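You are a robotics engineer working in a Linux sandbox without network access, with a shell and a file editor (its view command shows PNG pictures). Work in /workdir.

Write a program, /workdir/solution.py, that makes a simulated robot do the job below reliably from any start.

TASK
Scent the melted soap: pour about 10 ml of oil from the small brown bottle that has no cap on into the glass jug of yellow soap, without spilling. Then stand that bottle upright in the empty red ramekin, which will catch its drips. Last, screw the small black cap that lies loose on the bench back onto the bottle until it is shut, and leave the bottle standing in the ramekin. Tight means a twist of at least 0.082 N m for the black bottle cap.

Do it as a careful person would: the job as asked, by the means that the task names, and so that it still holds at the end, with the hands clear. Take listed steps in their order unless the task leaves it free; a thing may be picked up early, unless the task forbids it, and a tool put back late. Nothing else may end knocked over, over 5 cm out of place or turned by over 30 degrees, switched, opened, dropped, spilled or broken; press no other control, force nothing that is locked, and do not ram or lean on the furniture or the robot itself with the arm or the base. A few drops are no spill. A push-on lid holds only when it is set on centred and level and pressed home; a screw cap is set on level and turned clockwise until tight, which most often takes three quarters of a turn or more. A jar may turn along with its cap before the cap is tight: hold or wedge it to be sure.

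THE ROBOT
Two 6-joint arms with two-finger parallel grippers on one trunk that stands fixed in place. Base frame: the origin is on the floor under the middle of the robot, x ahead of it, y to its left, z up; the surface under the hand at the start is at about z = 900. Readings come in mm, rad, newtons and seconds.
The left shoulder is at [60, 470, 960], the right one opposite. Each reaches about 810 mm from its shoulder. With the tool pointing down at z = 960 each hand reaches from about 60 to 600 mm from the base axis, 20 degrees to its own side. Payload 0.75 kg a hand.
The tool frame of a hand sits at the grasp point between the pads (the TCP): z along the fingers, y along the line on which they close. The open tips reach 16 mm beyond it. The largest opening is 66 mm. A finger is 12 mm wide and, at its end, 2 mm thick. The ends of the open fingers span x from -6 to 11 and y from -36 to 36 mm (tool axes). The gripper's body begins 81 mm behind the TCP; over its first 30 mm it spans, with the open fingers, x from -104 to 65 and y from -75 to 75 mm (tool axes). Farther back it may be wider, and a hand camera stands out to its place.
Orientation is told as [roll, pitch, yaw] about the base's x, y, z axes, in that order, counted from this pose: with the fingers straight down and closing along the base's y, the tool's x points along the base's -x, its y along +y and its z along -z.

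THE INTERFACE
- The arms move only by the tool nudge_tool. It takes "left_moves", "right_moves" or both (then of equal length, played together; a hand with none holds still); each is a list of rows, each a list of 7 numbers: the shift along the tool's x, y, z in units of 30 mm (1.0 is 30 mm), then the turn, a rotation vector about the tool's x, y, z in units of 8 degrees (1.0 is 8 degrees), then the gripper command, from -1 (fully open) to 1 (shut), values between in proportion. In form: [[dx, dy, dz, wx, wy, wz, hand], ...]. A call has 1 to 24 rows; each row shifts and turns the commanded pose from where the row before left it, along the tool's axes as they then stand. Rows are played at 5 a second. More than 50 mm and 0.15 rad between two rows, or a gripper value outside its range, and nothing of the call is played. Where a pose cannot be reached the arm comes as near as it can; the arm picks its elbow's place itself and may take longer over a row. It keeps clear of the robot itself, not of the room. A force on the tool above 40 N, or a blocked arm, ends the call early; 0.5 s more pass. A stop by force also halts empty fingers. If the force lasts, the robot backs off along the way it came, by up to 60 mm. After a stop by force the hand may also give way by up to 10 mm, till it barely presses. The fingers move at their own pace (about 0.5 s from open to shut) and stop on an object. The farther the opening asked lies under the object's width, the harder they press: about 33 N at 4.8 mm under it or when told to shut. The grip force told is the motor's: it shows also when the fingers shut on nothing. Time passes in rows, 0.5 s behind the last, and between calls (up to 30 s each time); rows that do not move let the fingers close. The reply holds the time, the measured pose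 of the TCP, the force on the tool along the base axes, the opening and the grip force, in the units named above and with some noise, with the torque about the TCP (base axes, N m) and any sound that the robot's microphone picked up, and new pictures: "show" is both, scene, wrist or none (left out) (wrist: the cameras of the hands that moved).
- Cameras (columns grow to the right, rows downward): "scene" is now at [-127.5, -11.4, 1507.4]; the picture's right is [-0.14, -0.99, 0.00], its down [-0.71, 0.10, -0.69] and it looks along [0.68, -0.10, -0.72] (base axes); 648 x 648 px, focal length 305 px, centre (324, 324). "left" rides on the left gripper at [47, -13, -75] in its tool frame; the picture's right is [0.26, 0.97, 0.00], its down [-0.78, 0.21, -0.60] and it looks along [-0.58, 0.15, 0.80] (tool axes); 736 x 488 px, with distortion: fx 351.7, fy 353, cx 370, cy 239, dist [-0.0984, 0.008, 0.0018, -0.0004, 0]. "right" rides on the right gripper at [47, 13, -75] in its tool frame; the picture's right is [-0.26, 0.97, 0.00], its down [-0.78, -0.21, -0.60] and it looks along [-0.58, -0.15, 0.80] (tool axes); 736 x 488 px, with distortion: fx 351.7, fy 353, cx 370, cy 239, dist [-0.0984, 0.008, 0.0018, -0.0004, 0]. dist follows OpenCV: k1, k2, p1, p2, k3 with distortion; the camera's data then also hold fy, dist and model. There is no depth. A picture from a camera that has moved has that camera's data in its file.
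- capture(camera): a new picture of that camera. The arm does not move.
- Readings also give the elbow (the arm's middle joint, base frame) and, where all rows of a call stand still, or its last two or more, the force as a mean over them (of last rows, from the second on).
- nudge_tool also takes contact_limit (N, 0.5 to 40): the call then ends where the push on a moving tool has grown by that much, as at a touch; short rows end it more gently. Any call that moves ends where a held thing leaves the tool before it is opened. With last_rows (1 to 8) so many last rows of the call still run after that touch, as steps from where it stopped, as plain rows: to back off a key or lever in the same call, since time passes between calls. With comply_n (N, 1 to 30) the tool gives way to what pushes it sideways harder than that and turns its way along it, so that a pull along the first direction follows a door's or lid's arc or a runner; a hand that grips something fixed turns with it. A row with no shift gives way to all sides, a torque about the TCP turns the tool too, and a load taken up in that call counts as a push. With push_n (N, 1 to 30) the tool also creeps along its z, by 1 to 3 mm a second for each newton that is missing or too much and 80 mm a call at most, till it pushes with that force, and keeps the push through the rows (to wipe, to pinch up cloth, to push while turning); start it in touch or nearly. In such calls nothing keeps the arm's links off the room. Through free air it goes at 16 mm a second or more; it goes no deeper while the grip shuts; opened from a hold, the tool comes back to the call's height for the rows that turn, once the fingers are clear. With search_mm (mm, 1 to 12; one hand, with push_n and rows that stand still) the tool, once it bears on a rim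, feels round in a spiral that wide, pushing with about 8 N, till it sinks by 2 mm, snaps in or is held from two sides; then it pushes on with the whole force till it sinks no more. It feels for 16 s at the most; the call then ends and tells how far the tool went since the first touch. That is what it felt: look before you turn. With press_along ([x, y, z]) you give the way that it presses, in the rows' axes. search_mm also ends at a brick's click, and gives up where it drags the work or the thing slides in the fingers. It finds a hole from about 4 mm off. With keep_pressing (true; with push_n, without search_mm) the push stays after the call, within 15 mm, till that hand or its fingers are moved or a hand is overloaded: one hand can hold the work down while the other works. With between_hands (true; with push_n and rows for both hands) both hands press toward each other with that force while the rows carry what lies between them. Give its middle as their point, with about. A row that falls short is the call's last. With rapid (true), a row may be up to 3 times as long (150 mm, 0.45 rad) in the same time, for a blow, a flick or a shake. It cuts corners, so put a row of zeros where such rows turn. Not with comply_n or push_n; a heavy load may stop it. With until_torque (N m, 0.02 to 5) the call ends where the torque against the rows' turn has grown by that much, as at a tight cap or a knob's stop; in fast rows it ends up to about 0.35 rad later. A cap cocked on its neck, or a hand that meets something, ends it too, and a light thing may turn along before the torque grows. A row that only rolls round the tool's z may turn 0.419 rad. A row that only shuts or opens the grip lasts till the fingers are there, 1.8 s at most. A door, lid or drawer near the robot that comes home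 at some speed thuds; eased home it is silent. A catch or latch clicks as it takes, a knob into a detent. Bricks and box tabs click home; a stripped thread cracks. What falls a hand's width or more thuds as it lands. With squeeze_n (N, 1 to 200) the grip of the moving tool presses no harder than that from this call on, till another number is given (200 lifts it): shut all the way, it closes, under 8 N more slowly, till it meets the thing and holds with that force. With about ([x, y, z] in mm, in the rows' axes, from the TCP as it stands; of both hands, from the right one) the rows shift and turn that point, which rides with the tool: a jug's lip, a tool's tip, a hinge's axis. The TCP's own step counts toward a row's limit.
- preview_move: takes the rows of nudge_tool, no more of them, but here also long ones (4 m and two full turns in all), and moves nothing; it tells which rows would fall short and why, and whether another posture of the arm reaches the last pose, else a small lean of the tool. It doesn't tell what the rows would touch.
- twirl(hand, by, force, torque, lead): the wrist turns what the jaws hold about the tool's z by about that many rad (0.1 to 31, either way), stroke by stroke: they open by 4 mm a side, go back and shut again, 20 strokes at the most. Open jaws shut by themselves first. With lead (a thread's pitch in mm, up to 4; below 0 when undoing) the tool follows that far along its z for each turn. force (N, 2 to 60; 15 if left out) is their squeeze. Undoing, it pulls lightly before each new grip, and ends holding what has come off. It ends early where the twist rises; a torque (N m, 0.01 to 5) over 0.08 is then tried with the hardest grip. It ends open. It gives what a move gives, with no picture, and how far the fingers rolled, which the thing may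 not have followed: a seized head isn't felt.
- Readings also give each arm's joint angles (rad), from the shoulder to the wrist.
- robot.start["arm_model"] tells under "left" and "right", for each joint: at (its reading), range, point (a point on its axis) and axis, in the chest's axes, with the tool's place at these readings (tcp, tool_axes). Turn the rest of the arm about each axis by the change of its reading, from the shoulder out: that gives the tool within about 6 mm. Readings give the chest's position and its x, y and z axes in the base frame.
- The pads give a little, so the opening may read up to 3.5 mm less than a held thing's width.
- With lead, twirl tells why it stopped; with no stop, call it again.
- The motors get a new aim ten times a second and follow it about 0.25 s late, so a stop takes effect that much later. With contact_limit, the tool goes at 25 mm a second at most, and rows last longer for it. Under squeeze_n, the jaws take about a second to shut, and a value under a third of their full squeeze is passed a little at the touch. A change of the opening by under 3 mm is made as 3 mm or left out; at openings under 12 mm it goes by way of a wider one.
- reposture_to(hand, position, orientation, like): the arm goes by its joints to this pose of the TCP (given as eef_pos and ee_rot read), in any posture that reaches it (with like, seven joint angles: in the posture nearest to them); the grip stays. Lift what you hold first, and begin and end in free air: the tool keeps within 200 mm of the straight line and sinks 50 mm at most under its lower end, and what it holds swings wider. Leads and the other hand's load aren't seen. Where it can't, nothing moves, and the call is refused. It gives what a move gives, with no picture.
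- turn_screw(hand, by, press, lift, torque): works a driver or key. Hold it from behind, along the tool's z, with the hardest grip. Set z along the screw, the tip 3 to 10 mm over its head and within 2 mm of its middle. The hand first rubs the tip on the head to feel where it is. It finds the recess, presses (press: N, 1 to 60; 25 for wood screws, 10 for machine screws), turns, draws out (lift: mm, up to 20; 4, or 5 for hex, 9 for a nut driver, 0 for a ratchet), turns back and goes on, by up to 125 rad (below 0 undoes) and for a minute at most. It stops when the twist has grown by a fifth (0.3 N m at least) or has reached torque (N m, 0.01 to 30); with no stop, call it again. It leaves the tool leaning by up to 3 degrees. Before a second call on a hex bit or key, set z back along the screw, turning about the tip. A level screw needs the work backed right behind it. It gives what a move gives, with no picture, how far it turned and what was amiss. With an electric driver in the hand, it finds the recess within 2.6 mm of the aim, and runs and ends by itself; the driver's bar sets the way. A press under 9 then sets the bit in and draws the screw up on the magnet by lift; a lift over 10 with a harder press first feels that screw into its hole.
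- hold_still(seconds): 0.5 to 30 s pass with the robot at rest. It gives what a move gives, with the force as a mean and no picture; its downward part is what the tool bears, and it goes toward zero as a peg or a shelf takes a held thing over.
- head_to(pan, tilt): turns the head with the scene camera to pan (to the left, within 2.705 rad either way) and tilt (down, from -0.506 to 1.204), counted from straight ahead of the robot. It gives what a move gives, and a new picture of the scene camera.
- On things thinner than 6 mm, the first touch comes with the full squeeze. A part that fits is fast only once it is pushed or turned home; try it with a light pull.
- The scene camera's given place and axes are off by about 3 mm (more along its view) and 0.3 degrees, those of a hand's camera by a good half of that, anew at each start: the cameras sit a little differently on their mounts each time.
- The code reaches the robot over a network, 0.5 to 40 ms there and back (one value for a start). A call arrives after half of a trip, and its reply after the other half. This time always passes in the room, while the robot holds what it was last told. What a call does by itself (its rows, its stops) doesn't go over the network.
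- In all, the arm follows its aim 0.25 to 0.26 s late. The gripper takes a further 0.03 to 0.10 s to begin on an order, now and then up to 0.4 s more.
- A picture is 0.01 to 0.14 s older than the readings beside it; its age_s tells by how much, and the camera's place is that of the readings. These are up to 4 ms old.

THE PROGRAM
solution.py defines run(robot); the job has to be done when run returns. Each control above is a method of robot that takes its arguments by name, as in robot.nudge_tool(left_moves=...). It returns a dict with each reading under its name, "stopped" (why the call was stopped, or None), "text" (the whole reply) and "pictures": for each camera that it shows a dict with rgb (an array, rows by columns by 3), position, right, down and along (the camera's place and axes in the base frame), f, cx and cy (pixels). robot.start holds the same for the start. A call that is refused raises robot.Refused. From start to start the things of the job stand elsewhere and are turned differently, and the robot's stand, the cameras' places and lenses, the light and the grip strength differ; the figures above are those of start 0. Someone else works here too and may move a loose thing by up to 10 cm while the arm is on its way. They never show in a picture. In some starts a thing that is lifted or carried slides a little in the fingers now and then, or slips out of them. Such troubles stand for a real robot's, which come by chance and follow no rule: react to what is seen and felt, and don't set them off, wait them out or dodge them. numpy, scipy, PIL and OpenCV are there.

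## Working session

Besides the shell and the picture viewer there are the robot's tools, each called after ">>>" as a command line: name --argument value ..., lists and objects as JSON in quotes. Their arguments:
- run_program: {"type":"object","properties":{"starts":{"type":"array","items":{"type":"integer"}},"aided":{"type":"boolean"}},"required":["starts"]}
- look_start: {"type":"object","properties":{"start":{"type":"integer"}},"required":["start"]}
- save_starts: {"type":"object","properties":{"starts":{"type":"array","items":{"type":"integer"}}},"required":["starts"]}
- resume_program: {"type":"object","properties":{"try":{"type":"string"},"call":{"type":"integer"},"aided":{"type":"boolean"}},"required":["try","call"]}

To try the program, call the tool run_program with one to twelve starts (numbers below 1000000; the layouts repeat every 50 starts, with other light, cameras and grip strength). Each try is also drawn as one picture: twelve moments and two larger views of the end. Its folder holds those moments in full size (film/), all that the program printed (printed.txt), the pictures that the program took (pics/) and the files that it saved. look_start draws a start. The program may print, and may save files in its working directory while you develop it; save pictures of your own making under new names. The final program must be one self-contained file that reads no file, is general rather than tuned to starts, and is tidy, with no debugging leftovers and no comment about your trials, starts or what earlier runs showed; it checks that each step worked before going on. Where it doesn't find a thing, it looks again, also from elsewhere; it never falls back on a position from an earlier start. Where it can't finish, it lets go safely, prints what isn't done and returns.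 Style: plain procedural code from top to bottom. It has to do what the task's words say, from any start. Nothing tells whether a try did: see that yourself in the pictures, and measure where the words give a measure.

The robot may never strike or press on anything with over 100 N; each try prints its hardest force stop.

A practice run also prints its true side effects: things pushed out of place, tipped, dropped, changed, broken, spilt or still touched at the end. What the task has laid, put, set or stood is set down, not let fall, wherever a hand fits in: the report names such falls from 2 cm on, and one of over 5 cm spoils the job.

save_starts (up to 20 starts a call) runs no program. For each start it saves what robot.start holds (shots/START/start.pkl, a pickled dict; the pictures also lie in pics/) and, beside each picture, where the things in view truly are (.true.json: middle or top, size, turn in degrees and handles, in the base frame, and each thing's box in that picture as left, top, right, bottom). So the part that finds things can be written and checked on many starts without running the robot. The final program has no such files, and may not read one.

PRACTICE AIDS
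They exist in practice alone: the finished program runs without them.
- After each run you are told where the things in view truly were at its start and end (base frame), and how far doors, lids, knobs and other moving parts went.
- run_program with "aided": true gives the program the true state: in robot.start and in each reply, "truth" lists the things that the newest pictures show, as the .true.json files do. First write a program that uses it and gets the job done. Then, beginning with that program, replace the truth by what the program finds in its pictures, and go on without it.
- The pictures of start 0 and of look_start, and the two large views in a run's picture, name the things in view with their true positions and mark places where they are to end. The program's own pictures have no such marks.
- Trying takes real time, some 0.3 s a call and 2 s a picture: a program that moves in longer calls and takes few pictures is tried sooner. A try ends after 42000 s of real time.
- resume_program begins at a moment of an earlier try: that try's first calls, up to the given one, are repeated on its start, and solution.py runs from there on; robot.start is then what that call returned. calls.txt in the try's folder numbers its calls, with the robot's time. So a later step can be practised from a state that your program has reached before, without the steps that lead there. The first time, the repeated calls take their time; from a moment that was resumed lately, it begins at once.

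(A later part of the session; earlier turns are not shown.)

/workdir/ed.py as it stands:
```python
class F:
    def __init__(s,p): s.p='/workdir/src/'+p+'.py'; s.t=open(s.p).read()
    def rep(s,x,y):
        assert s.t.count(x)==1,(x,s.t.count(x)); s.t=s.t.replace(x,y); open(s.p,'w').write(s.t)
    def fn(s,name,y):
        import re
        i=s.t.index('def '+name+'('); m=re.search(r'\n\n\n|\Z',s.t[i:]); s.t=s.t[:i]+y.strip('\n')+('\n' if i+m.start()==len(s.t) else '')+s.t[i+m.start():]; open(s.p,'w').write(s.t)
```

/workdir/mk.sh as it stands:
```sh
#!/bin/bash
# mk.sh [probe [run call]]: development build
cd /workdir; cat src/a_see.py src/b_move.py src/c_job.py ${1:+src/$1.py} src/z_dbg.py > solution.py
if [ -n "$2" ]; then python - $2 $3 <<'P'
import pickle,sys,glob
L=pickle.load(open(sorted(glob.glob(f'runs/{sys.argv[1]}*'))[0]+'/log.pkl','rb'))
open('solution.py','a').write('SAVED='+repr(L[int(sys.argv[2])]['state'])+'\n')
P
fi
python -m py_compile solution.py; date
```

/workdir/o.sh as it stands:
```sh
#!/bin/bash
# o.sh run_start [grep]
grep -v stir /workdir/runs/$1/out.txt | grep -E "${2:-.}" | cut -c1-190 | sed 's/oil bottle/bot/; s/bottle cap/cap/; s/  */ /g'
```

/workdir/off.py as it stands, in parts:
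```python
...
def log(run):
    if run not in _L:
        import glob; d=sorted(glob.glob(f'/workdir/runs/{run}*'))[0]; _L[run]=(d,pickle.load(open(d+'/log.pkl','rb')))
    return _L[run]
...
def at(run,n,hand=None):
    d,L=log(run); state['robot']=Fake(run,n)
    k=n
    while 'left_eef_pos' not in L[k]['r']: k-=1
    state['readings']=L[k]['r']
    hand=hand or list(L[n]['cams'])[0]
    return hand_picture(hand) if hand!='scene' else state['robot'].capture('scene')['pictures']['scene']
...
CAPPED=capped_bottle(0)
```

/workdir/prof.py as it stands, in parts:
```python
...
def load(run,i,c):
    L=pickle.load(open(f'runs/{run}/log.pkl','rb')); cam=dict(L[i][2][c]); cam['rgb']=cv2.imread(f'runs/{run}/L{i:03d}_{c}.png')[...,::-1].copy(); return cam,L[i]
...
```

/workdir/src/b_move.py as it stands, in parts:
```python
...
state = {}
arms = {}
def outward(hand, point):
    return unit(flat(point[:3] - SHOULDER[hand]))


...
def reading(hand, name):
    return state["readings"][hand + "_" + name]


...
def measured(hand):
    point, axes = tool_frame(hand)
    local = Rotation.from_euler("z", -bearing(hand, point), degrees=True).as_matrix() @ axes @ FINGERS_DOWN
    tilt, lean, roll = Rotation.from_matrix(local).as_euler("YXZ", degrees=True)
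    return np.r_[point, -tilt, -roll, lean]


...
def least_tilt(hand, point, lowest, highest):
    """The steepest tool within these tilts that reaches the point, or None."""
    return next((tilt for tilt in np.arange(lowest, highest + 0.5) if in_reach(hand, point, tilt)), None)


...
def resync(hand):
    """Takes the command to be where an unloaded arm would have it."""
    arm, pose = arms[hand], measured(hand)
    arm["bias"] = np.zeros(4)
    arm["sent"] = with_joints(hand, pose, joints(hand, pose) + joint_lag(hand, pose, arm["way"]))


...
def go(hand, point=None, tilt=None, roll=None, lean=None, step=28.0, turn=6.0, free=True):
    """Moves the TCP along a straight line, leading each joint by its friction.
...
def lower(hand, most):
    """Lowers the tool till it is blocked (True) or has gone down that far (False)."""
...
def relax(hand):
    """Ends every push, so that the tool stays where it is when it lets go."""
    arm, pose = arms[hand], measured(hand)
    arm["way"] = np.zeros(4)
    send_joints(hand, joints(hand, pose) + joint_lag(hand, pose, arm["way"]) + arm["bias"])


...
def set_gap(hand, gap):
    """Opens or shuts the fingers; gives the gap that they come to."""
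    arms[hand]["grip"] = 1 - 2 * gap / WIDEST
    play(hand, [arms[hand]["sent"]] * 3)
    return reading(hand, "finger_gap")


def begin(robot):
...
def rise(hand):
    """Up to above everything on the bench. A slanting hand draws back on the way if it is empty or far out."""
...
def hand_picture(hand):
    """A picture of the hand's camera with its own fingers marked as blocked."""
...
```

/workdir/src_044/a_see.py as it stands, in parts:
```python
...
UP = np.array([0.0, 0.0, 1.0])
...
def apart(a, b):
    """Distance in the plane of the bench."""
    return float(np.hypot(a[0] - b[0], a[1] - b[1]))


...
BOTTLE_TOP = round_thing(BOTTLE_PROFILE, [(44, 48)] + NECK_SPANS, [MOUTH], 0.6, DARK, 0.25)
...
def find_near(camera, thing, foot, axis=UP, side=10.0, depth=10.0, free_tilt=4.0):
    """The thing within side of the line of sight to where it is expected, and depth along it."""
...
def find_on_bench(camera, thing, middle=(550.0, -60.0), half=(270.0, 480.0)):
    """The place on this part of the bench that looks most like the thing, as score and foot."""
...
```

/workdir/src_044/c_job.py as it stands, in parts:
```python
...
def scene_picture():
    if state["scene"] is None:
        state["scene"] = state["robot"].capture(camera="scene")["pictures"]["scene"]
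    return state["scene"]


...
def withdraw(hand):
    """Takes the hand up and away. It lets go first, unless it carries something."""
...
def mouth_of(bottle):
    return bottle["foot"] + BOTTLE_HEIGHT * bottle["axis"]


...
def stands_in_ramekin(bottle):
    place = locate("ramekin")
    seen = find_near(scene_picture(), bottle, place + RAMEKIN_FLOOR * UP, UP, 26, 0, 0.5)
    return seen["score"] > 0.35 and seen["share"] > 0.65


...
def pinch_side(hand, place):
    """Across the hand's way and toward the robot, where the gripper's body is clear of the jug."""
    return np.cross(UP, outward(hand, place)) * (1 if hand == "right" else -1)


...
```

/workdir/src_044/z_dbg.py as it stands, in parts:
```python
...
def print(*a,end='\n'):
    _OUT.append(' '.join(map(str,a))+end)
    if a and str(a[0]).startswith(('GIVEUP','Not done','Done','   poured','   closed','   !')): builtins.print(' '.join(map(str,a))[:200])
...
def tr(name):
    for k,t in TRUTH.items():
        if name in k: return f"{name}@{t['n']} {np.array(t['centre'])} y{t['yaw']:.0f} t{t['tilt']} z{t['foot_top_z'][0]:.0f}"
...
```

View /workdir/m.png

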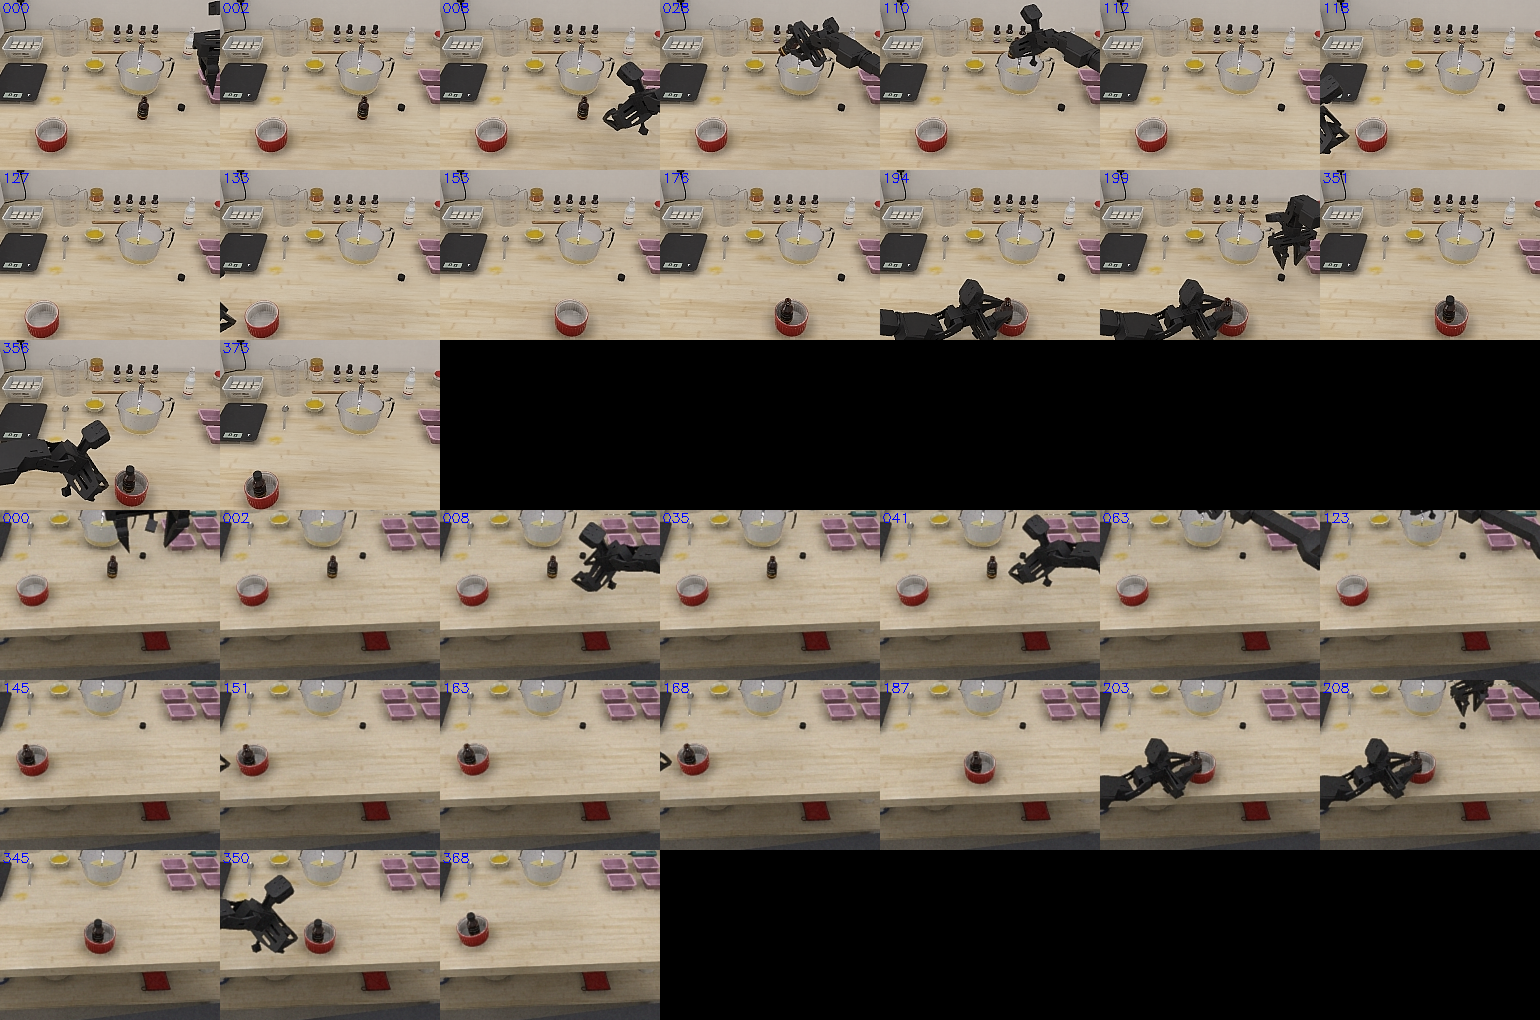

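```bash
cd /workdir && cat > src/p11.py <<'E'
def probe(robot):
    begin(robot); h='left'
    arms[h]['grip']=1; resync(h)
    def show(t): state['scene']=None; scene_picture(); hand_picture(h); builtins.print(t,measured(h),reading(h,'finger_gap'),tr('oil bottle'),tr('ramekin'))
    show('start')
    set_gap(h,18); show('open')
    back=outward(h,measured(h)); p=measured(h)
    go(h,p[:3]+30*UP-20*back,step=10); show('up')
    rise(h); show('risen')
E
./mk.sh p11; cat > t13.py <<'E'
from off import *
import glob,re
rows=[]
for d in sorted(glob.glob('runs/03[678]_*')+glob.glob('runs/04[014]_*')):
    try: t=open(d+'/out.txt').read()
    except: continue
    if 'Done:' not in t: continue
    L=re.findall(r'TRUE oil bottle@\d+ \[(.*?)\] .*? ramekin@\d+ \[(.*?)\] y(-?\d+)',t)
    o=[]
    for b,r,y in (L[0],L[1],L[-1]):
        b,r=np.array(b.split(),float),np.array(r.split(),float); o+=[(b-r)@pinch_side('left',r),-(b-r)@outward('left',r)]
    rows.append(o+[(int(L[-1][2])-int(L[0][2])+180)%360-180])
R=np.array(rows); print(len(R)); print(R.mean(0),R.std(0),R.min(0),R.max(0),sep='\n')
E
python t13.py
```

```text
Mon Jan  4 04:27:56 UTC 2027
48
[-7.5  6.3 -4.8  6.9 -5.1  4.5 16.2]
[ 2.7  2.5  4.5  2.5  4.4  4.5 12.6]
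[-13.5  -0.  -13.5  -0.5 -15.4  -3.8 -13. ]
[-1.7 10.9  9.2 13.3  5.6 14.2 40. ]
```

>>> resume_program --try "045_start100" --call 312 --aided true

```text
start 100: the program ran to its end; ended at 351 s after 12 calls; force stops 0; side effects: none; picture: runs/047_start100/film.png
truly, at the start (base frame, mm): lemongrass oil bottle middle [419.0, -6.0, 939.0], turned 117.0 degrees; glass measuring jug middle [653.0, -74.0, 954.0], turned 109.0 degrees; ramekin middle [402.0, 101.0, 923.0], turned -22.0 degrees; microwave time dial middle [613.0, 615.0, 1046.0], turned to 0.0 degrees (shut 0.0, open 330.0); soap mould middle [605.0, -458.0, 914.0], turned -87.0 degrees; microwave start button middle [623.0, 594.0, 946.0], slid to -0.0 (shut 0.0, open 2.0); soap mould middle [599.0, -333.0, 914.0], turned -87.0 degrees; kitchen scale middle [621.0, 379.0, 909.0], turned -87.0 degrees; microwave stop button middle [621.0, 638.0, 946.0], slid to -0.0 (shut 0.0, open 2.0); black bottle cap middle [537.0, -190.0, 908.0], turned -87.0 degrees
truly, at the end (base frame, mm): lemongrass oil bottle middle [395.0, 104.0, 947.0], turned 133.0 degrees; glass measuring jug middle [653.0, -74.0, 954.0], turned 109.0 degrees; ramekin middle [405.0, 102.0, 923.0], turned -13.0 degrees; black bottle cap middle [395.0, 104.0, 982.0], turned 77.0 degrees; soap mould middle [605.0, -458.0, 914.0], turned -87.0 degrees; soap mould middle [599.0, -333.0, 914.0], turned -87.0 degrees; kitchen scale middle [621.0, 379.0, 909.0], turned -87.0 degrees; teaspoon middle [668.0, 221.0, 907.0], turned 8.0 degrees; stirring spoon middle [682.0, -54.0, 965.0], turned 171.0 degrees; small dish middle [736.0, 112.0, 916.0], turned -87.0 degrees
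truly, parts that move: microwave time dial turns from 0 (shut) to 330 (open) degrees: 0 at the start, 0 to 0 on the way, 0 at the end; microwave start button slides from 0 (shut) to 2 (open) mm: -0 at the start, -0 to -0 on the way, -0 at the end; microwave stop button slides from 0 (shut) to 2 (open) mm: -0 at the start, -0 to -0 on the way, -0 at the end
start [368.   77.7 950.5  42.7  -0.9   0.2] 6.2 oil bottle@2 [395. 102. 948.] y136 t3 z908 ramekin@2 [405. 102. 923.] y-13 t0 z900
open [369.1  77.5 951.2  43.   -1.2   0.4] 18.2 oil bottle@5 [398. 108. 949.] y133 t6 z908 ramekin@5 [405. 102. 923.] y-13 t0 z900
up [358.4  92.  980.5  42.8  -1.4   0.2] 18.2 oil bottle@8 [395. 104. 947.] y133 t0 z908 ramekin@8 [405. 102. 923.] y-13 t0 z900
risen [ 315.8  146.7 1069.2   42.7   -1.4    0.2] 18.2 oil bottle@12 [395. 104. 947.] y133 t0 z908 ramekin@12 [405. 102. 923.] y-13 t0 z900
```

```bash
cd /workdir && cat > src/p12.py <<'E'
def probe(robot):
    begin(robot); h='left'
    state['scene']=None; scene_picture(); hand_picture(h); builtins.print(measured(h),reading(h,'finger_gap'),tr('oil bottle'),tr('ramekin'))
E
./mk.sh p12
```

```text
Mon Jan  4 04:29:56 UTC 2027
```

>>> resume_program --try "045_start100" --call 313 --aided true

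```text
start 100: the program ran to its end; ended at 346 s after 2 calls; force stops 0; side effects: none; picture: runs/048_start100/film.png
truly, at the start (base frame, mm): lemongrass oil bottle middle [419.0, -6.0, 939.0], turned 117.0 degrees; glass measuring jug middle [653.0, -74.0, 954.0], turned 109.0 degrees; ramekin middle [402.0, 101.0, 923.0], turned -22.0 degrees; microwave time dial middle [613.0, 615.0, 1046.0], turned to 0.0 degrees (shut 0.0, open 330.0); soap mould middle [605.0, -458.0, 914.0], turned -87.0 degrees; microwave start button middle [623.0, 594.0, 946.0], slid to -0.0 (shut 0.0, open 2.0); soap mould middle [599.0, -333.0, 914.0], turned -87.0 degrees; kitchen scale middle [621.0, 379.0, 909.0], turned -87.0 degrees; microwave stop button middle [621.0, 638.0, 946.0], slid to -0.0 (shut 0.0, open 2.0); black bottle cap middle [537.0, -190.0, 908.0], turned -87.0 degrees
truly, at the end (base frame, mm): lemongrass oil bottle middle [411.0, 123.0, 949.0], turned 132.0 degrees; glass measuring jug middle [653.0, -74.0, 954.0], turned 109.0 degrees; ramekin middle [405.0, 102.0, 923.0], turned -13.0 degrees; stirring spoon middle [682.0, -54.0, 965.0], turned 171.0 degrees; teaspoon middle [668.0, 221.0, 907.0], turned 8.0 degrees; small dish middle [736.0, 112.0, 916.0], turned -87.0 degrees; soap mould middle [605.0, -458.0, 914.0], turned -87.0 degrees; kitchen scale middle [621.0, 379.0, 909.0], turned -87.0 degrees; soap mould middle [599.0, -333.0, 914.0], turned -87.0 degrees
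truly, parts that move: microwave time dial turns from 0 (shut) to 330 (open) degrees: 0 at the start, 0 to 0 on the way, 0 at the end; microwave start button slides from 0 (shut) to 2 (open) mm: -0 at the start, -0 to -0 on the way, -0 at the end; microwave stop button slides from 0 (shut) to 2 (open) mm: -0 at the start, -0 to -0 on the way, -0 at the end
[369.1  77.6 951.3  43.   -1.2   0.4] 19.1 oil bottle@2 [411. 123. 949.] y132 t34 z906 ramekin@2 [405. 102. 923.] y-13 t0 z900
```

```bash
cd /workdir && cat > t14.py <<'E'
from off import *
import glob,json
def cam(f):
    c={k:(np.array(v) if isinstance(v,list) else v) for k,v in json.load(open(f[:-3]+'json')).items()}; c['rgb']=cv2.imread(f)[...,::-1].copy(); return c
def test(c,thing):
    s,p=find_on_bench(c,RAMEKIN); f=find_near(c,thing,p+8*UP,UP,26,0,0.5)
    top=mouth_of(f); ray=top-c['position']; top=top+ray*(908+BOTTLE_HEIGHT-top[2])/ray[2]
    return f['score'],f['share'],apart(top,p),apart(f['foot'],p)
if __name__=='__main__':
    R=[]
    for d in sorted(glob.glob('runs/045_*')+glob.glob('runs/04[014]_*')+glob.glob('runs/03[678]_*')):
        if 'Done:' not in open(d+'/printed.txt').read(): continue
        r=test(cam(sorted(glob.glob(d+'/pics/*_scene.png'))[-1]),CAPPED)
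        if d.endswith('100'): print(d,np.round(r,2).tolist())
        else: R.append(r)
    np.set_printoptions(precision=2); R=np.array(R); print(len(R),R.min(0),R.mean(0),R.max(0)); print(np.sort(R[:,2])[-6:],np.sort(R[:,0])[:6],np.sort(R[:,1])[:6])
    R=[]
    for d in sorted(glob.glob('runs/04[014]_*')+glob.glob('runs/03[678]_*')):
        run=d[5:]; _,L=log(run)
        for n,e in enumerate(L):
            if 'scene' in e['cams'] and any(f[0]=='BOTTLE_TOP' for f in e.get('fits',[])): R.append(test(at(run,n,'scene'),BOTTLE_TOP))
    R=np.array(R); print(len(R),R.min(0),R.mean(0),R.max(0)); print(np.sort(R[:,2])[-6:],np.sort(R[:,0])[:6],np.sort(R[:,1])[:6])
E
python t14.py
```

```text
runs/045_start100 [0.37, 0.67, 33.36, 31.99]
59 [0.64 0.73 1.25 0.86] [0.76 0.84 8.63 7.72] [ 0.91  1.   18.02 17.5 ]
[14.05 14.83 15.48 15.82 17.26 18.02] [0.64 0.65 0.66 0.67 0.68 0.68] [0.73 0.73 0.74 0.74 0.75 0.75]
50 [0.62 0.66 2.2  2.84] [ 0.8   0.86 10.54 10.62] [ 0.91  1.   15.72 15.86]
[14.36 14.57 14.64 14.68 15.3  15.72] [0.62 0.67 0.71 0.73 0.73 0.75] [0.66 0.69 0.72 0.72 0.74 0.75]
```

```bash
cd /workdir && python - <<'E'
from ed import F
c=F('c_job')
c.rep('''def stands_in_ramekin(bottle):
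''','''def stands_in_ramekin(bottle):
    """Whether an upright outline fits within the wall, which that of a leaning bottle does not."""
''')
c.rep('''return seen["score"] > 0.35 and seen["share"] > 0.65''','''return seen["score"] > 0.5 and seen["share"] > 0.55 and apart(seen["foot"], place) < 25''')
c.rep('least_tilt(hand, spot + 50 * UP, 42, 65)','least_tilt(hand, spot + 50 * UP, 54, 65)')
c.rep('''    lower(hand, 15)
    withdraw(hand)
''','''    lower(hand, 15)
    relax(hand)
    set_gap(hand, 13.5)
    withdraw(hand)
''')
c.rep('''"""Slides the ramekin over the bench to the goal."""''','''"""Slides the ramekin over the bench to the goal. The fingers then open just a little, to spare the bottle."""''')
E
cat > t15.py <<'E'
from t14 import *
R=[]
for d in sorted(glob.glob('runs/045_*')+glob.glob('runs/04[014]_*')):
    c=cam(sorted(glob.glob(d+'/pics/*_scene.png'))[0]); R.append(test(c,BOTTLE_TOP)+test(c,CAPPED))
np.set_printoptions(precision=2); R=np.array(R); print(R.max(0)); print(R[np.argsort(-R[:,0])[:5]])
E
python t15.py; ./mk.sh; cat sum.sh
```

```text
[ 0.28  0.67 46.6  32.37  0.2   0.56 55.19 32.24]
[[ 0.28  0.41 28.27 21.24  0.16  0.49 48.47 30.5 ]
 [ 0.27  0.58 23.63 19.76  0.14  0.42 29.54 21.33]
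 [ 0.27  0.48 14.03 11.49  0.2   0.42 46.8  32.24]
 [ 0.27  0.48 14.03 11.49  0.2   0.42 46.8  32.24]
 [ 0.25  0.52 40.55 32.37  0.2   0.25 32.87 23.49]]
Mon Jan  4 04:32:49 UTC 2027
#!/bin/bash
# sum.sh RUN: one line of the cap stage per start
for d in runs/$1_*; do s=${d#runs/}; echo ${s#*start}: $(./o.sh $s 'sunk|firm' | sed 's/ sunk wiggled .* \(.*\)\]/w\1/; s/ sunk//; s/firm/f/; s/\.0 / /' | tr '\n' ';'); done
```

>>> run_program --starts '[100,96,112,113,114,115,116,117,118,119,120,121]' --aided true

```text
start 100: the program ran to its end; ended at 361 s after 321 calls; force stops 0; side effects: none; picture: runs/049_start100/film.png
truly, at the start (base frame, mm): lemongrass oil bottle middle [419.0, -6.0, 939.0], turned 117.0 degrees; glass measuring jug middle [653.0, -74.0, 954.0], turned 109.0 degrees; ramekin middle [402.0, 101.0, 923.0], turned -22.0 degrees; microwave time dial middle [613.0, 615.0, 1046.0], turned to 0.0 degrees (shut 0.0, open 330.0); soap mould middle [605.0, -458.0, 914.0], turned -87.0 degrees; microwave start button middle [623.0, 594.0, 946.0], slid to -0.0 (shut 0.0, open 2.0); soap mould middle [599.0, -333.0, 914.0], turned -87.0 degrees; kitchen scale middle [621.0, 379.0, 909.0], turned -87.0 degrees; microwave stop button middle [621.0, 638.0, 946.0], slid to -0.0 (shut 0.0, open 2.0); black bottle cap middle [537.0, -190.0, 908.0], turned -87.0 degrees
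truly, at the end (base frame, mm): lemongrass oil bottle middle [396.0, 105.0, 947.0], turned 132.0 degrees; glass measuring jug middle [653.0, -74.0, 954.0], turned 109.0 degrees; ramekin middle [401.0, 105.0, 923.0], turned -3.0 degrees; microwave time dial middle [613.0, 615.0, 1046.0], turned to 0.0 degrees (shut 0.0, open 330.0); soap mould middle [605.0, -458.0, 914.0], turned -87.0 degrees; microwave start button middle [623.0, 594.0, 946.0], slid to -0.0 (shut 0.0, open 2.0); soap mould middle [599.0, -333.0, 914.0], turned -87.0 degrees; kitchen scale middle [621.0, 379.0, 909.0], turned -87.0 degrees; black bottle cap middle [396.0, 105.0, 982.0], turned 75.0 degrees; microwave stop button middle [621.0, 638.0, 946.0], slid to -0.0 (shut 0.0, open 2.0)
truly, parts that move: microwave time dial turns from 0 (shut) to 330 (open) degrees: 0 at the start, 0 to 0 on the way, 0 at the end; microwave start button slides from 0 (shut) to 2 (open) mm: -0 at the start, -0 to -0 on the way, -0 at the end; microwave stop button slides from 0 (shut) to 2 (open) mm: -0 at the start, -0 to -0 on the way, -0 at the end; kitchen scale tare button slides from 0 (shut) to 2 (open) mm: -0 at the start, -0 to -0 on the way, -0 at the end; spray button slides from 0 (shut) to 6 (open) mm: -0 at the start, -0 to -0 on the way, -0 at the end; on key of the thermometer slides from 0 (shut) to 2 (open) mm: -0 at the start, -0 to -0 on the way, -0 at the end
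   poured 83.20000000000005 7 91.2 70.0 oil bottle@85 [ 634.  -10. 1071.] y-10 t91 z1047
   closed -2.0 true [  0.   -1.  -12.3] t3/3 dyaw-58
Done: the soap is scented and the shut bottle stands in the ramekin.

start 96: the program ran to its end; ended at 371 s after 338 calls; force stops 0; side effects: none; picture: runs/049_start96/film.png
truly, at the start (base frame, mm): lemongrass oil bottle middle [456.0, -67.0, 939.0], turned 46.0 degrees; glass measuring jug middle [652.0, -69.0, 954.0], turned 102.0 degrees; ramekin middle [412.0, 55.0, 923.0], turned 64.0 degrees; soap mould middle [554.0, -444.0, 914.0], turned -95.0 degrees; soap mould middle [565.0, -319.0, 914.0], turned -95.0 degrees; kitchen scale tare button middle [589.0, 336.0, 919.0], slid to -0.0 (shut 0.0, open 2.0); soap mould middle [654.0, -452.0, 914.0], turned -95.0 degrees; microwave time dial middle [701.0, 619.0, 1046.0], turned to 0.0 degrees (shut 0.0, open 330.0); black bottle cap middle [522.0, -170.0, 908.0], turned -95.0 degrees
truly, at the end (base frame, mm): lemongrass oil bottle middle [415.0, 60.0, 947.0], turned 57.0 degrees; glass measuring jug middle [652.0, -69.0, 954.0], turned 102.0 degrees; ramekin middle [410.0, 53.0, 923.0], turned 59.0 degrees; soap mould middle [554.0, -444.0, 914.0], turned -95.0 degrees; soap mould middle [565.0, -319.0, 914.0], turned -95.0 degrees; soap mould middle [654.0, -452.0, 914.0], turned -95.0 degrees; microwave time dial middle [701.0, 619.0, 1046.0], turned to 0.0 degrees (shut 0.0, open 330.0)
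truly, parts that move: kitchen scale tare button slides from 0 (shut) to 2 (open) mm: -0 at the start, -0 to -0 on the way, -0 at the end; microwave time dial turns from 0 (shut) to 330 (open) degrees: 0 at the start, 0 to 0 on the way, 0 at the end; spray button slides from 0 (shut) to 6 (open) mm: -0 at the start, -0 to -0 on the way, -0 at the end
   !16 ['stopped in row 5 (right hand): the held thing left the tool; the commanded pose is now the measured one']
   !miss pour stopped in row 5 (right hand): the held thing left the tool; the commanded pose is now the measured one
   poured 81.80000000000004 7 90.0 72.0 oil bottle@102 [ 641.  -10. 1064.] y-10 t90 z1041
   closed -1.0 true [  0.    3.  -12.3] t4/4 dyaw7
Done: the soap is scented and the shut bottle stands in the ramekin.

start 112: the program ran to its end; ended at 401 s after 363 calls; force stops 0; side effects: none; picture: runs/049_start112/film.png
truly, at the start (base frame, mm): lemongrass oil bottle middle [438.0, 142.0, 939.0], turned 170.0 degrees; glass measuring jug middle [682.0, 109.0, 954.0], turned 111.0 degrees; ramekin middle [440.0, 289.0, 923.0], turned -173.0 degrees
truly, at the end (base frame, mm): lemongrass oil bottle middle [441.0, 299.0, 947.0], turned -152.0 degrees; glass measuring jug middle [682.0, 109.0, 954.0], turned 111.0 degrees; ramekin middle [442.0, 290.0, 923.0], turned -158.0 degrees; black bottle cap middle [441.0, 299.0, 982.0], turned 133.0 degrees; kitchen scale middle [636.0, 561.0, 909.0], turned -86.0 degrees
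truly, parts that move: spray button slides from 0 (shut) to 6 (open) mm: -0 at the start, -0 to -0 on the way, -0 at the end; kitchen scale tare button slides from 0 (shut) to 2 (open) mm: -0 at the start, -0 to -0 on the way, -0 at the end; on key of the thermometer slides from 0 (shut) to 2 (open) mm: -0 at the start, -0 to -0 on the way, -0 at the end
   poured 80.40000000000003 7 88.8 63.0 oil bottle@79 [ 673.   90. 1064.] y-162 t89 z1042
   closed -2.0 true [  1.   -1.  -12.3] t2/2 dyaw-75
Done: the soap is scented and the shut bottle stands in the ramekin.

start 113: the program ran to its end; ended at 340 s after 290 calls; force stops 0; side effects: none; picture: runs/049_start113/film.png
truly, at the start (base frame, mm): lemongrass oil bottle middle [423.0, -116.0, 939.0], turned 38.0 degrees; glass measuring jug middle [711.0, -150.0, 954.0], turned 112.0 degrees; ramekin middle [418.0, 82.0, 923.0], turned -49.0 degrees; microwave time dial middle [642.0, 537.0, 1046.0], turned to 0.0 degrees (shut 0.0, open 330.0); microwave start button middle [653.0, 516.0, 946.0], slid to -0.0 (shut 0.0, open 2.0); microwave stop button middle [649.0, 559.0, 946.0], slid to -0.0 (shut 0.0, open 2.0); black bottle cap middle [601.0, -272.0, 908.0], turned -85.0 degrees; soap mould middle [668.0, -411.0, 914.0], turned -85.0 degrees
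truly, at the end (base frame, mm): lemongrass oil bottle middle [418.0, 85.0, 947.0], turned 59.0 degrees; glass measuring jug middle [711.0, -150.0, 954.0], turned 112.0 degrees; ramekin middle [418.0, 82.0, 923.0], turned -49.0 degrees; microwave time dial middle [642.0, 537.0, 1046.0], turned to 0.0 degrees (shut 0.0, open 330.0); microwave start button middle [653.0, 516.0, 946.0], slid to -0.0 (shut 0.0, open 2.0); microwave stop button middle [649.0, 559.0, 946.0], slid to -0.0 (shut 0.0, open 2.0); black bottle cap middle [418.0, 85.0, 982.0], turned 111.0 degrees; soap mould middle [668.0, -411.0, 914.0], turned -85.0 degrees
truly, parts that move: microwave time dial turns from 0 (shut) to 330 (open) degrees: 0 at the start, 0 to 0 on the way, 0 at the end; microwave start button slides from 0 (shut) to 2 (open) mm: -0 at the start, -0 to -0 on the way, -0 at the end; microwave stop button slides from 0 (shut) to 2 (open) mm: -0 at the start, -0 to -0 on the way, -0 at the end; kitchen scale tare button slides from 0 (shut) to 2 (open) mm: -0 at the start, -0 to -0 on the way, -0 at the end; spray button slides from 0 (shut) to 6 (open) mm: -0 at the start, -0 to -0 on the way, -0 at the end
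   poured 77.60000000000002 6 85.9 73.0 oil bottle@69 [ 694. -107. 1067.] y-14 t87 z1043
   closed -1.0 true [  0.    3.  -13.3] t4/4 dyaw52
Done: the soap is scented and the shut bottle stands in the ramekin.

start 114: the program ran to its end; ended at 359 s after 334 calls; force stops 0; side effects: none; picture: runs/049_start114/film.png
truly, at the start (base frame, mm): lemongrass oil bottle middle [464.0, -57.0, 939.0], turned 104.0 degrees; glass measuring jug middle [627.0, -37.0, 954.0], turned 108.0 degrees; ramekin middle [379.0, 101.0, 923.0], turned -82.0 degrees; kitchen scale tare button middle [518.0, 359.0, 919.0], slid to -0.0 (shut 0.0, open 2.0); microwave time dial middle [598.0, 653.0, 1046.0], turned to 0.0 degrees (shut 0.0, open 330.0); soap mould middle [574.0, -420.0, 914.0], turned -88.0 degrees; kitchen scale middle [602.0, 417.0, 909.0], turned -88.0 degrees; microwave start button middle [607.0, 631.0, 946.0], slid to -0.0 (shut 0.0, open 2.0); soap mould middle [570.0, -295.0, 914.0], turned -88.0 degrees; microwave stop button middle [606.0, 675.0, 946.0], slid to -0.0 (shut 0.0, open 2.0)
truly, at the end (base frame, mm): lemongrass oil bottle middle [377.0, 117.0, 947.0], turned 131.0 degrees; glass measuring jug middle [627.0, -37.0, 954.0], turned 108.0 degrees; ramekin middle [377.0, 100.0, 923.0], turned -71.0 degrees; soap mould middle [574.0, -420.0, 914.0], turned -88.0 degrees; microwave time dial middle [598.0, 653.0, 1046.0], turned to 0.0 degrees (shut 0.0, open 330.0); kitchen scale middle [602.0, 417.0, 909.0], turned -88.0 degrees; black bottle cap middle [377.0, 117.0, 982.0], turned 65.0 degrees; soap mould middle [570.0, -295.0, 914.0], turned -88.0 degrees; microwave start button middle [607.0, 631.0, 946.0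], slid to -0.0 (shut 0.0, open 2.0); microwave stop button middle [606.0, 675.0, 946.0], slid to -0.0 (shut 0.0, open 2.0); soap mould middle [674.0, -417.0, 914.0], turned -88.0 degrees
truly, parts that move: kitchen scale tare button slides from 0 (shut) to 2 (open) mm: -0 at the start, -0 to -0 on the way, -0 at the end; microwave time dial turns from 0 (shut) to 330 (open) degrees: 0 at the start, 0 to 0 on the way, 0 at the end; microwave start button slides from 0 (shut) to 2 (open) mm: -0 at the start, -0 to -0 on the way, -0 at the end; microwave stop button slides from 0 (shut) to 2 (open) mm: -0 at the start, -0 to -0 on the way, -0 at the end; spray button slides from 0 (shut) to 6 (open) mm: -0 at the start, -0 to -0 on the way, -0 at the end; on key of the thermometer slides from 0 (shut) to 2 (open) mm: -0 at the start, -0 to -0 on the way, -0 at the end
   poured 84.60000000000005 7 92.6 72.0 oil bottle@89 [ 610.   26. 1065.] y-8 t92 z1041
   closed -1.0 true [  0.    1.  -13.3] t1/1 dyaw-65
Done: the soap is scented and the shut bottle stands in the ramekin.

start 115: the program ran to its end; ended at 322 s after 284 calls; force stops 0; side effects: none; picture: runs/049_start115/film.png
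truly, at the start (base frame, mm): lemongrass oil bottle middle [408.0, -118.0, 939.0], turned 175.0 degrees; glass measuring jug middle [675.0, -169.0, 954.0], turned 101.0 degrees; ramekin middle [479.0, 137.0, 923.0], turned 52.0 degrees; black bottle cap middle [544.0, -268.0, 908.0], turned -96.0 degrees
truly, at the end (base frame, mm): lemongrass oil bottle middle [480.0, 158.0, 947.0], turned -125.0 degrees; glass measuring jug middle [675.0, -169.0, 954.0], turned 101.0 degrees; ramekin middle [481.0, 137.0, 923.0], turned 64.0 degrees; soap mould middle [572.0, -542.0, 914.0], turned -96.0 degrees; soap mould middle [584.0, -418.0, 914.0], turned -96.0 degrees; black bottle cap middle [480.0, 158.0, 982.0], turned 113.0 degrees; soap mould middle [671.0, -552.0, 914.0], turned -96.0 degrees
truly, parts that move: kitchen scale tare button slides from 0 (shut) to 2 (open) mm: -0 at the start, -0 to -0 on the way, -0 at the end; spray button slides from 0 (shut) to 6 (open) mm: -0 at the start, -0 to -0 on the way, -0 at the end
   poured 81.80000000000004 7 90.5 61.0 oil bottle@84 [ 669. -103. 1066.] y-20 t90 z1048
   closed 0.0 true [  0.    1.  -13.3] t3/3 dyaw-122
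Done: the soap is scented and the shut bottle stands in the ramekin.

start 116: the program ran to its end; ended at 374 s after 348 calls; force stops 0; side effects: none; picture: runs/049_start116/film.png
truly, at the start (base frame, mm): lemongrass oil bottle middle [363.0, -44.0, 939.0], turned -156.0 degrees; glass measuring jug middle [649.0, -133.0, 954.0], turned 105.0 degrees; ramekin middle [362.0, 115.0, 923.0], turned 85.0 degrees; soap mould middle [576.0, -513.0, 914.0], turned -91.0 degrees; microwave time dial middle [653.0, 557.0, 1046.0], turned to 0.0 degrees (shut 0.0, open 330.0); soap mould middle [579.0, -388.0, 914.0], turned -91.0 degrees; black bottle cap middle [526.0, -242.0, 908.0], turned -91.0 degrees; microwave start button middle [662.0, 535.0, 946.0], slid to -0.0 (shut 0.0, open 2.0); microwave stop button middle [663.0, 579.0, 946.0], slid to -0.0 (shut 0.0, open 2.0)
truly, at the end (base frame, mm): lemongrass oil bottle middle [366.0, 116.0, 947.0], turned -159.0 degrees; glass measuring jug middle [649.0, -133.0, 954.0], turned 105.0 degrees; ramekin middle [367.0, 115.0, 923.0], turned 82.0 degrees; soap mould middle [576.0, -513.0, 914.0], turned -91.0 degrees; soap mould middle [579.0, -388.0, 914.0], turned -91.0 degrees; microwave time dial middle [653.0, 557.0, 1046.0], turned to 0.0 degrees (shut 0.0, open 330.0); black bottle cap middle [366.0, 116.0, 982.0], turned 86.0 degrees; microwave start button middle [662.0, 535.0, 946.0], slid to -0.0 (shut 0.0, open 2.0); microwave stop button middle [663.0, 579.0, 946.0], slid to -0.0 (shut 0.0, open 2.0); soap mould middle [676.0, -515.0, 914.0], turned -91.0 degrees; kitchen scale middle [646.0, 321.0, 909.0], turned -91.0 degrees
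truly, parts that move: microwave time dial turns from 0 (shut) to 330 (open) degrees: 0 at the start, 0 to 0 on the way, 0 at the end; microwave start button slides from 0 (shut) to 2 (open) mm: -0 at the start, -0 to -0 on the way, -0 at the end; microwave stop button slides from 0 (shut) to 2 (open) mm: -0 at the start, -0 to -0 on the way, -0 at the end; kitchen scale tare button slides from 0 (shut) to 2 (open) mm: -0 at the start, -0 to -0 on the way, -0 at the end; spray button slides from 0 (shut) to 6 (open) mm: -0 at the start, -0 to -0 on the way, -0 at the end
   poured 81.80000000000004 7 90.0 61.0 oil bottle@82 [ 646.  -73. 1063.] y158 t90 z1043
   closed -1.0 true [  0.    2.  -13.3] t4/4 dyaw-114
   !345 ["left hand out of reach, approached as far as the arm can: row 3 (row 3: the arm can't take that pose from this posture; short by 9.0 mm and 0.0 rad)"]
Done: the soap is scented and the shut bottle stands in the ramekin.

start 117: the program ran to its end; ended at 60 s after 41 calls; force stops 0; side effects: lemongrass oil tipped; spilled 11 ml or g; something was spilt; picture: runs/049_start117/film.png
truly, at the start (base frame, mm): lemongrass oil bottle middle [494.0, -130.0, 939.0], turned 61.0 degrees; glass measuring jug middle [672.0, -104.0, 954.0], turned 100.0 degrees; ramekin middle [463.0, 198.0, 923.0], turned -156.0 degrees; black bottle cap middle [540.0, -201.0, 908.0], turned -96.0 degrees; soap mould middle [578.0, -351.0, 914.0], turned -96.0 degrees
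truly, at the end (base frame, mm): lemongrass oil bottle middle [510.0, -72.0, 916.0], turned -174.0 degrees; glass measuring jug middle [672.0, -104.0, 954.0], turned 100.0 degrees; ramekin middle [463.0, 198.0, 923.0], turned -156.0 degrees; soap mould middle [565.0, -475.0, 914.0], turned -96.0 degrees; soap mould middle [578.0, -351.0, 914.0], turned -96.0 degrees; kitchen scale tare button middle [620.0, 303.0, 919.0], slid to -0.0 (shut 0.0, open 2.0); black bottle cap middle [540.0, -201.0, 908.0], turned -96.0 degrees; soap mould middle [664.0, -486.0, 914.0], turned -96.0 degrees
truly, parts that move: spray button slides from 0 (shut) to 6 (open) mm: -0 at the start, -0 to -0 on the way, -0 at the end; microwave time dial turns from 0 (shut) to 330 (open) degrees: 0 at the start, 0 to 0 on the way, 0 at the end; microwave start button slides from 0 (shut) to 2 (open) mm: -0 at the start, -0 to -0 on the way, -0 at the end; microwave stop button slides from 0 (shut) to 2 (open) mm: -0 at the start, -0 to -0 on the way, -0 at the end; kitchen scale tare button slides from 0 (shut) to 2 (open) mm: -0 at the start, -0 to -0 on the way, -0 at the end
   !19 ['stopped in row 5 (right hand): the held thing left the tool; the commanded pose is now the measured one']
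   !miss pour stopped in row 5 (right hand): the held thing left the tool; the commanded pose is now the measured one
Not done: pouring the oil; standing the bottle in the ramekin; screwing the cap on; leaving the ramekin in its place with the bottle upright. Reason: the open bottle is not seen standing anywhere on t

start 118: the program ran to its end; ended at 313 s after 279 calls; force stops 0; side effects: none; picture: runs/049_start118/film.png
truly, at the start (base frame, mm): lemongrass oil bottle middle [534.0, -79.0, 939.0], turned 61.0 degrees; glass measuring jug middle [662.0, -220.0, 954.0], turned 100.0 degrees; ramekin middle [439.0, -33.0, 923.0], turned 21.0 degrees; black bottle cap middle [530.0, -317.0, 908.0], turned -97.0 degrees; microwave time dial middle [734.0, 466.0, 1046.0], turned to 0.0 degrees (shut 0.0, open 330.0)
truly, at the end (base frame, mm): lemongrass oil bottle middle [430.0, -24.0, 947.0], turned 96.0 degrees; glass measuring jug middle [662.0, -220.0, 954.0], turned 100.0 degrees; ramekin middle [436.0, -30.0, 923.0], turned 31.0 degrees; soap mould middle [568.0, -467.0, 914.0], turned -97.0 degrees; soap mould middle [553.0, -591.0, 914.0], turned -97.0 degrees; soap mould middle [667.0, -479.0, 914.0], turned -97.0 degrees; soap mould middle [653.0, -603.0, 914.0], turned -97.0 degrees; microwave time dial middle [734.0, 466.0, 1046.0], turned to 0.0 degrees (shut 0.0, open 330.0)
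truly, parts that move: microwave time dial turns from 0 (shut) to 330 (open) degrees: 0 at the start, 0 to 0 on the way, 0 at the end; kitchen scale tare button slides from 0 (shut) to 2 (open) mm: -0 at the start, -0 to -0 on the way, -0 at the end; spray button slides from 0 (shut) to 6 (open) mm: -0 at the start, -0 to -0 on the way, -0 at the end
   poured 81.80000000000004 7 90.4 60.0 oil bottle@83 [ 667. -167. 1065.] y-25 t91 z1044
   closed -2.0 true [  0.    0.  -12.3] t1/1 dyaw-13
Done: the soap is scented and the shut bottle stands in the ramekin.

start 119: the program ran to its end; ended at 372 s after 345 calls; force stops 0; side effects: none; picture: runs/049_start119/film.png
truly, at the start (base frame, mm): lemongrass oil bottle middle [439.0, 11.0, 939.0], turned 12.0 degrees; glass measuring jug middle [645.0, -120.0, 954.0], turned 102.0 degrees; ramekin middle [472.0, 171.0, 923.0], turned -89.0 degrees; soap mould middle [552.0, -495.0, 914.0], turned -94.0 degrees; soap mould middle [561.0, -370.0, 914.0], turned -94.0 degrees; black bottle cap middle [516.0, -222.0, 908.0], turned -94.0 degrees; microwave time dial middle [687.0, 569.0, 1046.0], turned to 0.0 degrees (shut 0.0, open 330.0); soap mould middle [651.0, -502.0, 914.0], turned -94.0 degrees; soap mould middle [661.0, -378.0, 914.0], turned -94.0 degrees
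truly, at the end (base frame, mm): lemongrass oil bottle middle [460.0, 176.0, 947.0], turned 47.0 degrees; glass measuring jug middle [645.0, -120.0, 954.0], turned 102.0 degrees; ramekin middle [465.0, 167.0, 923.0], turned -85.0 degrees; soap mould middle [552.0, -495.0, 914.0], turned -94.0 degrees; soap mould middle [561.0, -370.0, 914.0], turned -94.0 degrees; black bottle cap middle [460.0, 176.0, 982.0], turned 116.0 degrees; microwave time dial middle [687.0, 569.0, 1046.0], turned to 0.0 degrees (shut 0.0, open 330.0); soap mould middle [651.0, -502.0, 914.0], turned -94.0 degrees; soap mould middle [661.0, -378.0, 914.0], turned -94.0 degrees
truly, parts that move: microwave time dial turns from 0 (shut) to 330 (open) degrees: 0 at the start, 0 to 0 on the way, 0 at the end; kitchen scale tare button slides from 0 (shut) to 2 (open) mm: -0 at the start, -0 to -0 on the way, -0 at the end; spray button slides from 0 (shut) to 6 (open) mm: -0 at the start, -0 to -0 on the way, -0 at the end; microwave start button slides from 0 (shut) to 2 (open) mm: -0 at the start, -0 to -0 on the way, -0 at the end
   poured 83.20000000000005 7 91.2 61.0 oil bottle@86 [ 640.  -58. 1063.] y-17 t90 z1044
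   closed -2.0 true [ -1.    1.  -12.3] t2/2 dyaw69
Done: the soap is scented and the shut bottle stands in the ramekin.

start 120: the program ran to its end; ended at 335 s after 305 calls; force stops 0; side effects: none; picture: runs/049_start120/film.png
truly, at the start (base frame, mm): lemongrass oil bottle middle [344.0, -92.0, 939.0], turned -106.0 degrees; glass measuring jug middle [642.0, -72.0, 954.0], turned 105.0 degrees; ramekin middle [392.0, 130.0, 923.0], turned 97.0 degrees; soap mould middle [568.0, -451.0, 914.0], turned -91.0 degrees; kitchen scale tare button middle [554.0, 329.0, 919.0], slid to -0.0 (shut 0.0, open 2.0); soap mould middle [571.0, -326.0, 914.0], turned -91.0 degrees; microwave time dial middle [649.0, 619.0, 1046.0], turned to 0.0 degrees (shut 0.0, open 330.0); kitchen scale middle [641.0, 382.0, 909.0], turned -91.0 degrees; microwave start button middle [658.0, 597.0, 946.0], slid to -0.0 (shut 0.0, open 2.0); black bottle cap middle [519.0, -180.0, 908.0], turned -91.0 degrees; soap mould middle [668.0, -453.0, 914.0], turned -91.0 degrees; microwave stop button middle [658.0, 641.0, 946.0], slid to -0.0 (shut 0.0, open 2.0)
truly, at the end (base frame, mm): lemongrass oil bottle middle [379.0, 132.0, 947.0], turned -71.0 degrees; glass measuring jug middle [642.0, -72.0, 954.0], turned 105.0 degrees; ramekin middle [387.0, 128.0, 923.0], turned 110.0 degrees; soap mould middle [568.0, -451.0, 914.0], turned -91.0 degrees; black bottle cap middle [379.0, 132.0, 982.0], turned 77.0 degrees; soap mould middle [571.0, -326.0, 914.0], turned -91.0 degrees; microwave time dial middle [649.0, 619.0, 1046.0], turned to 0.0 degrees (shut 0.0, open 330.0); kitchen scale middle [641.0, 382.0, 909.0], turned -91.0 degrees; microwave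 start button middle [658.0, 597.0, 946.0], slid to -0.0 (shut 0.0, open 2.0); soap mould middle [668.0, -453.0, 914.0], turned -91.0 degrees; microwave stop button middle [658.0, 641.0, 946.0], slid to -0.0 (shut 0.0, open 2.0)
truly, parts that move: kitchen scale tare button slides from 0 (shut) to 2 (open) mm: -0 at the start, -0 to -0 on the way, -0 at the end; microwave time dial turns from 0 (shut) to 330 (open) degrees: 0 at the start, 0 to 0 on the way, 0 at the end; microwave start button slides from 0 (shut) to 2 (open) mm: -0 at the start, -0 to -0 on the way, -0 at the end; microwave stop button slides from 0 (shut) to 2 (open) mm: -0 at the start, -0 to -0 on the way, -0 at the end; spray button slides from 0 (shut) to 6 (open) mm: -0 at the start, -0 to -0 on the way, -0 at the end
   poured 81.80000000000004 7 91.7 67.0 oil bottle@86 [ 628.  -14. 1067.] y170 t90 z1048
   closed -1.0 true [  0.   -2.  -12.3] t3/3 dyaw147
Done: the soap is scented and the shut bottle stands in the ramekin.

start 121: the program ran to its end; ended at 372 s after 327 calls; force stops 0; side effects: none; picture: runs/049_start121/film.png
truly, at the start (base frame, mm): lemongrass oil bottle middle [419.0, -185.0, 939.0], turned -74.0 degrees; glass measuring jug middle [691.0, -152.0, 954.0], turned 102.0 degrees; ramekin middle [433.0, 114.0, 923.0], turned -154.0 degrees; black bottle cap middle [561.0, -252.0, 908.0], turned -95.0 degrees
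truly, at the end (base frame, mm): lemongrass oil bottle middle [439.0, 43.0, 947.0], turned -43.0 degrees; glass measuring jug middle [691.0, -152.0, 954.0], turned 102.0 degrees; ramekin middle [442.0, 36.0, 923.0], turned -143.0 degrees; soap mould middle [593.0, -526.0, 914.0], turned -95.0 degrees; soap mould middle [603.0, -401.0, 914.0], turned -95.0 degrees
truly, parts that move: spray button slides from 0 (shut) to 6 (open) mm: -0 at the start, -0 to -0 on the way, -0 at the end; kitchen scale tare button slides from 0 (shut) to 2 (open) mm: -0 at the start, -0 to -0 on the way, -0 at the end
   poured 80.40000000000003 7 90.3 69.0 oil bottle@83 [ 687.  -90. 1065.] y164 t90 z1042
   !miss slide_ramekin the ramekin was lost from sight
   closed 0.0 true [  0.    3.  -12.3] t5/5 dyaw120
Done: the soap is scented and the shut bottle stands in the ramekin.
```

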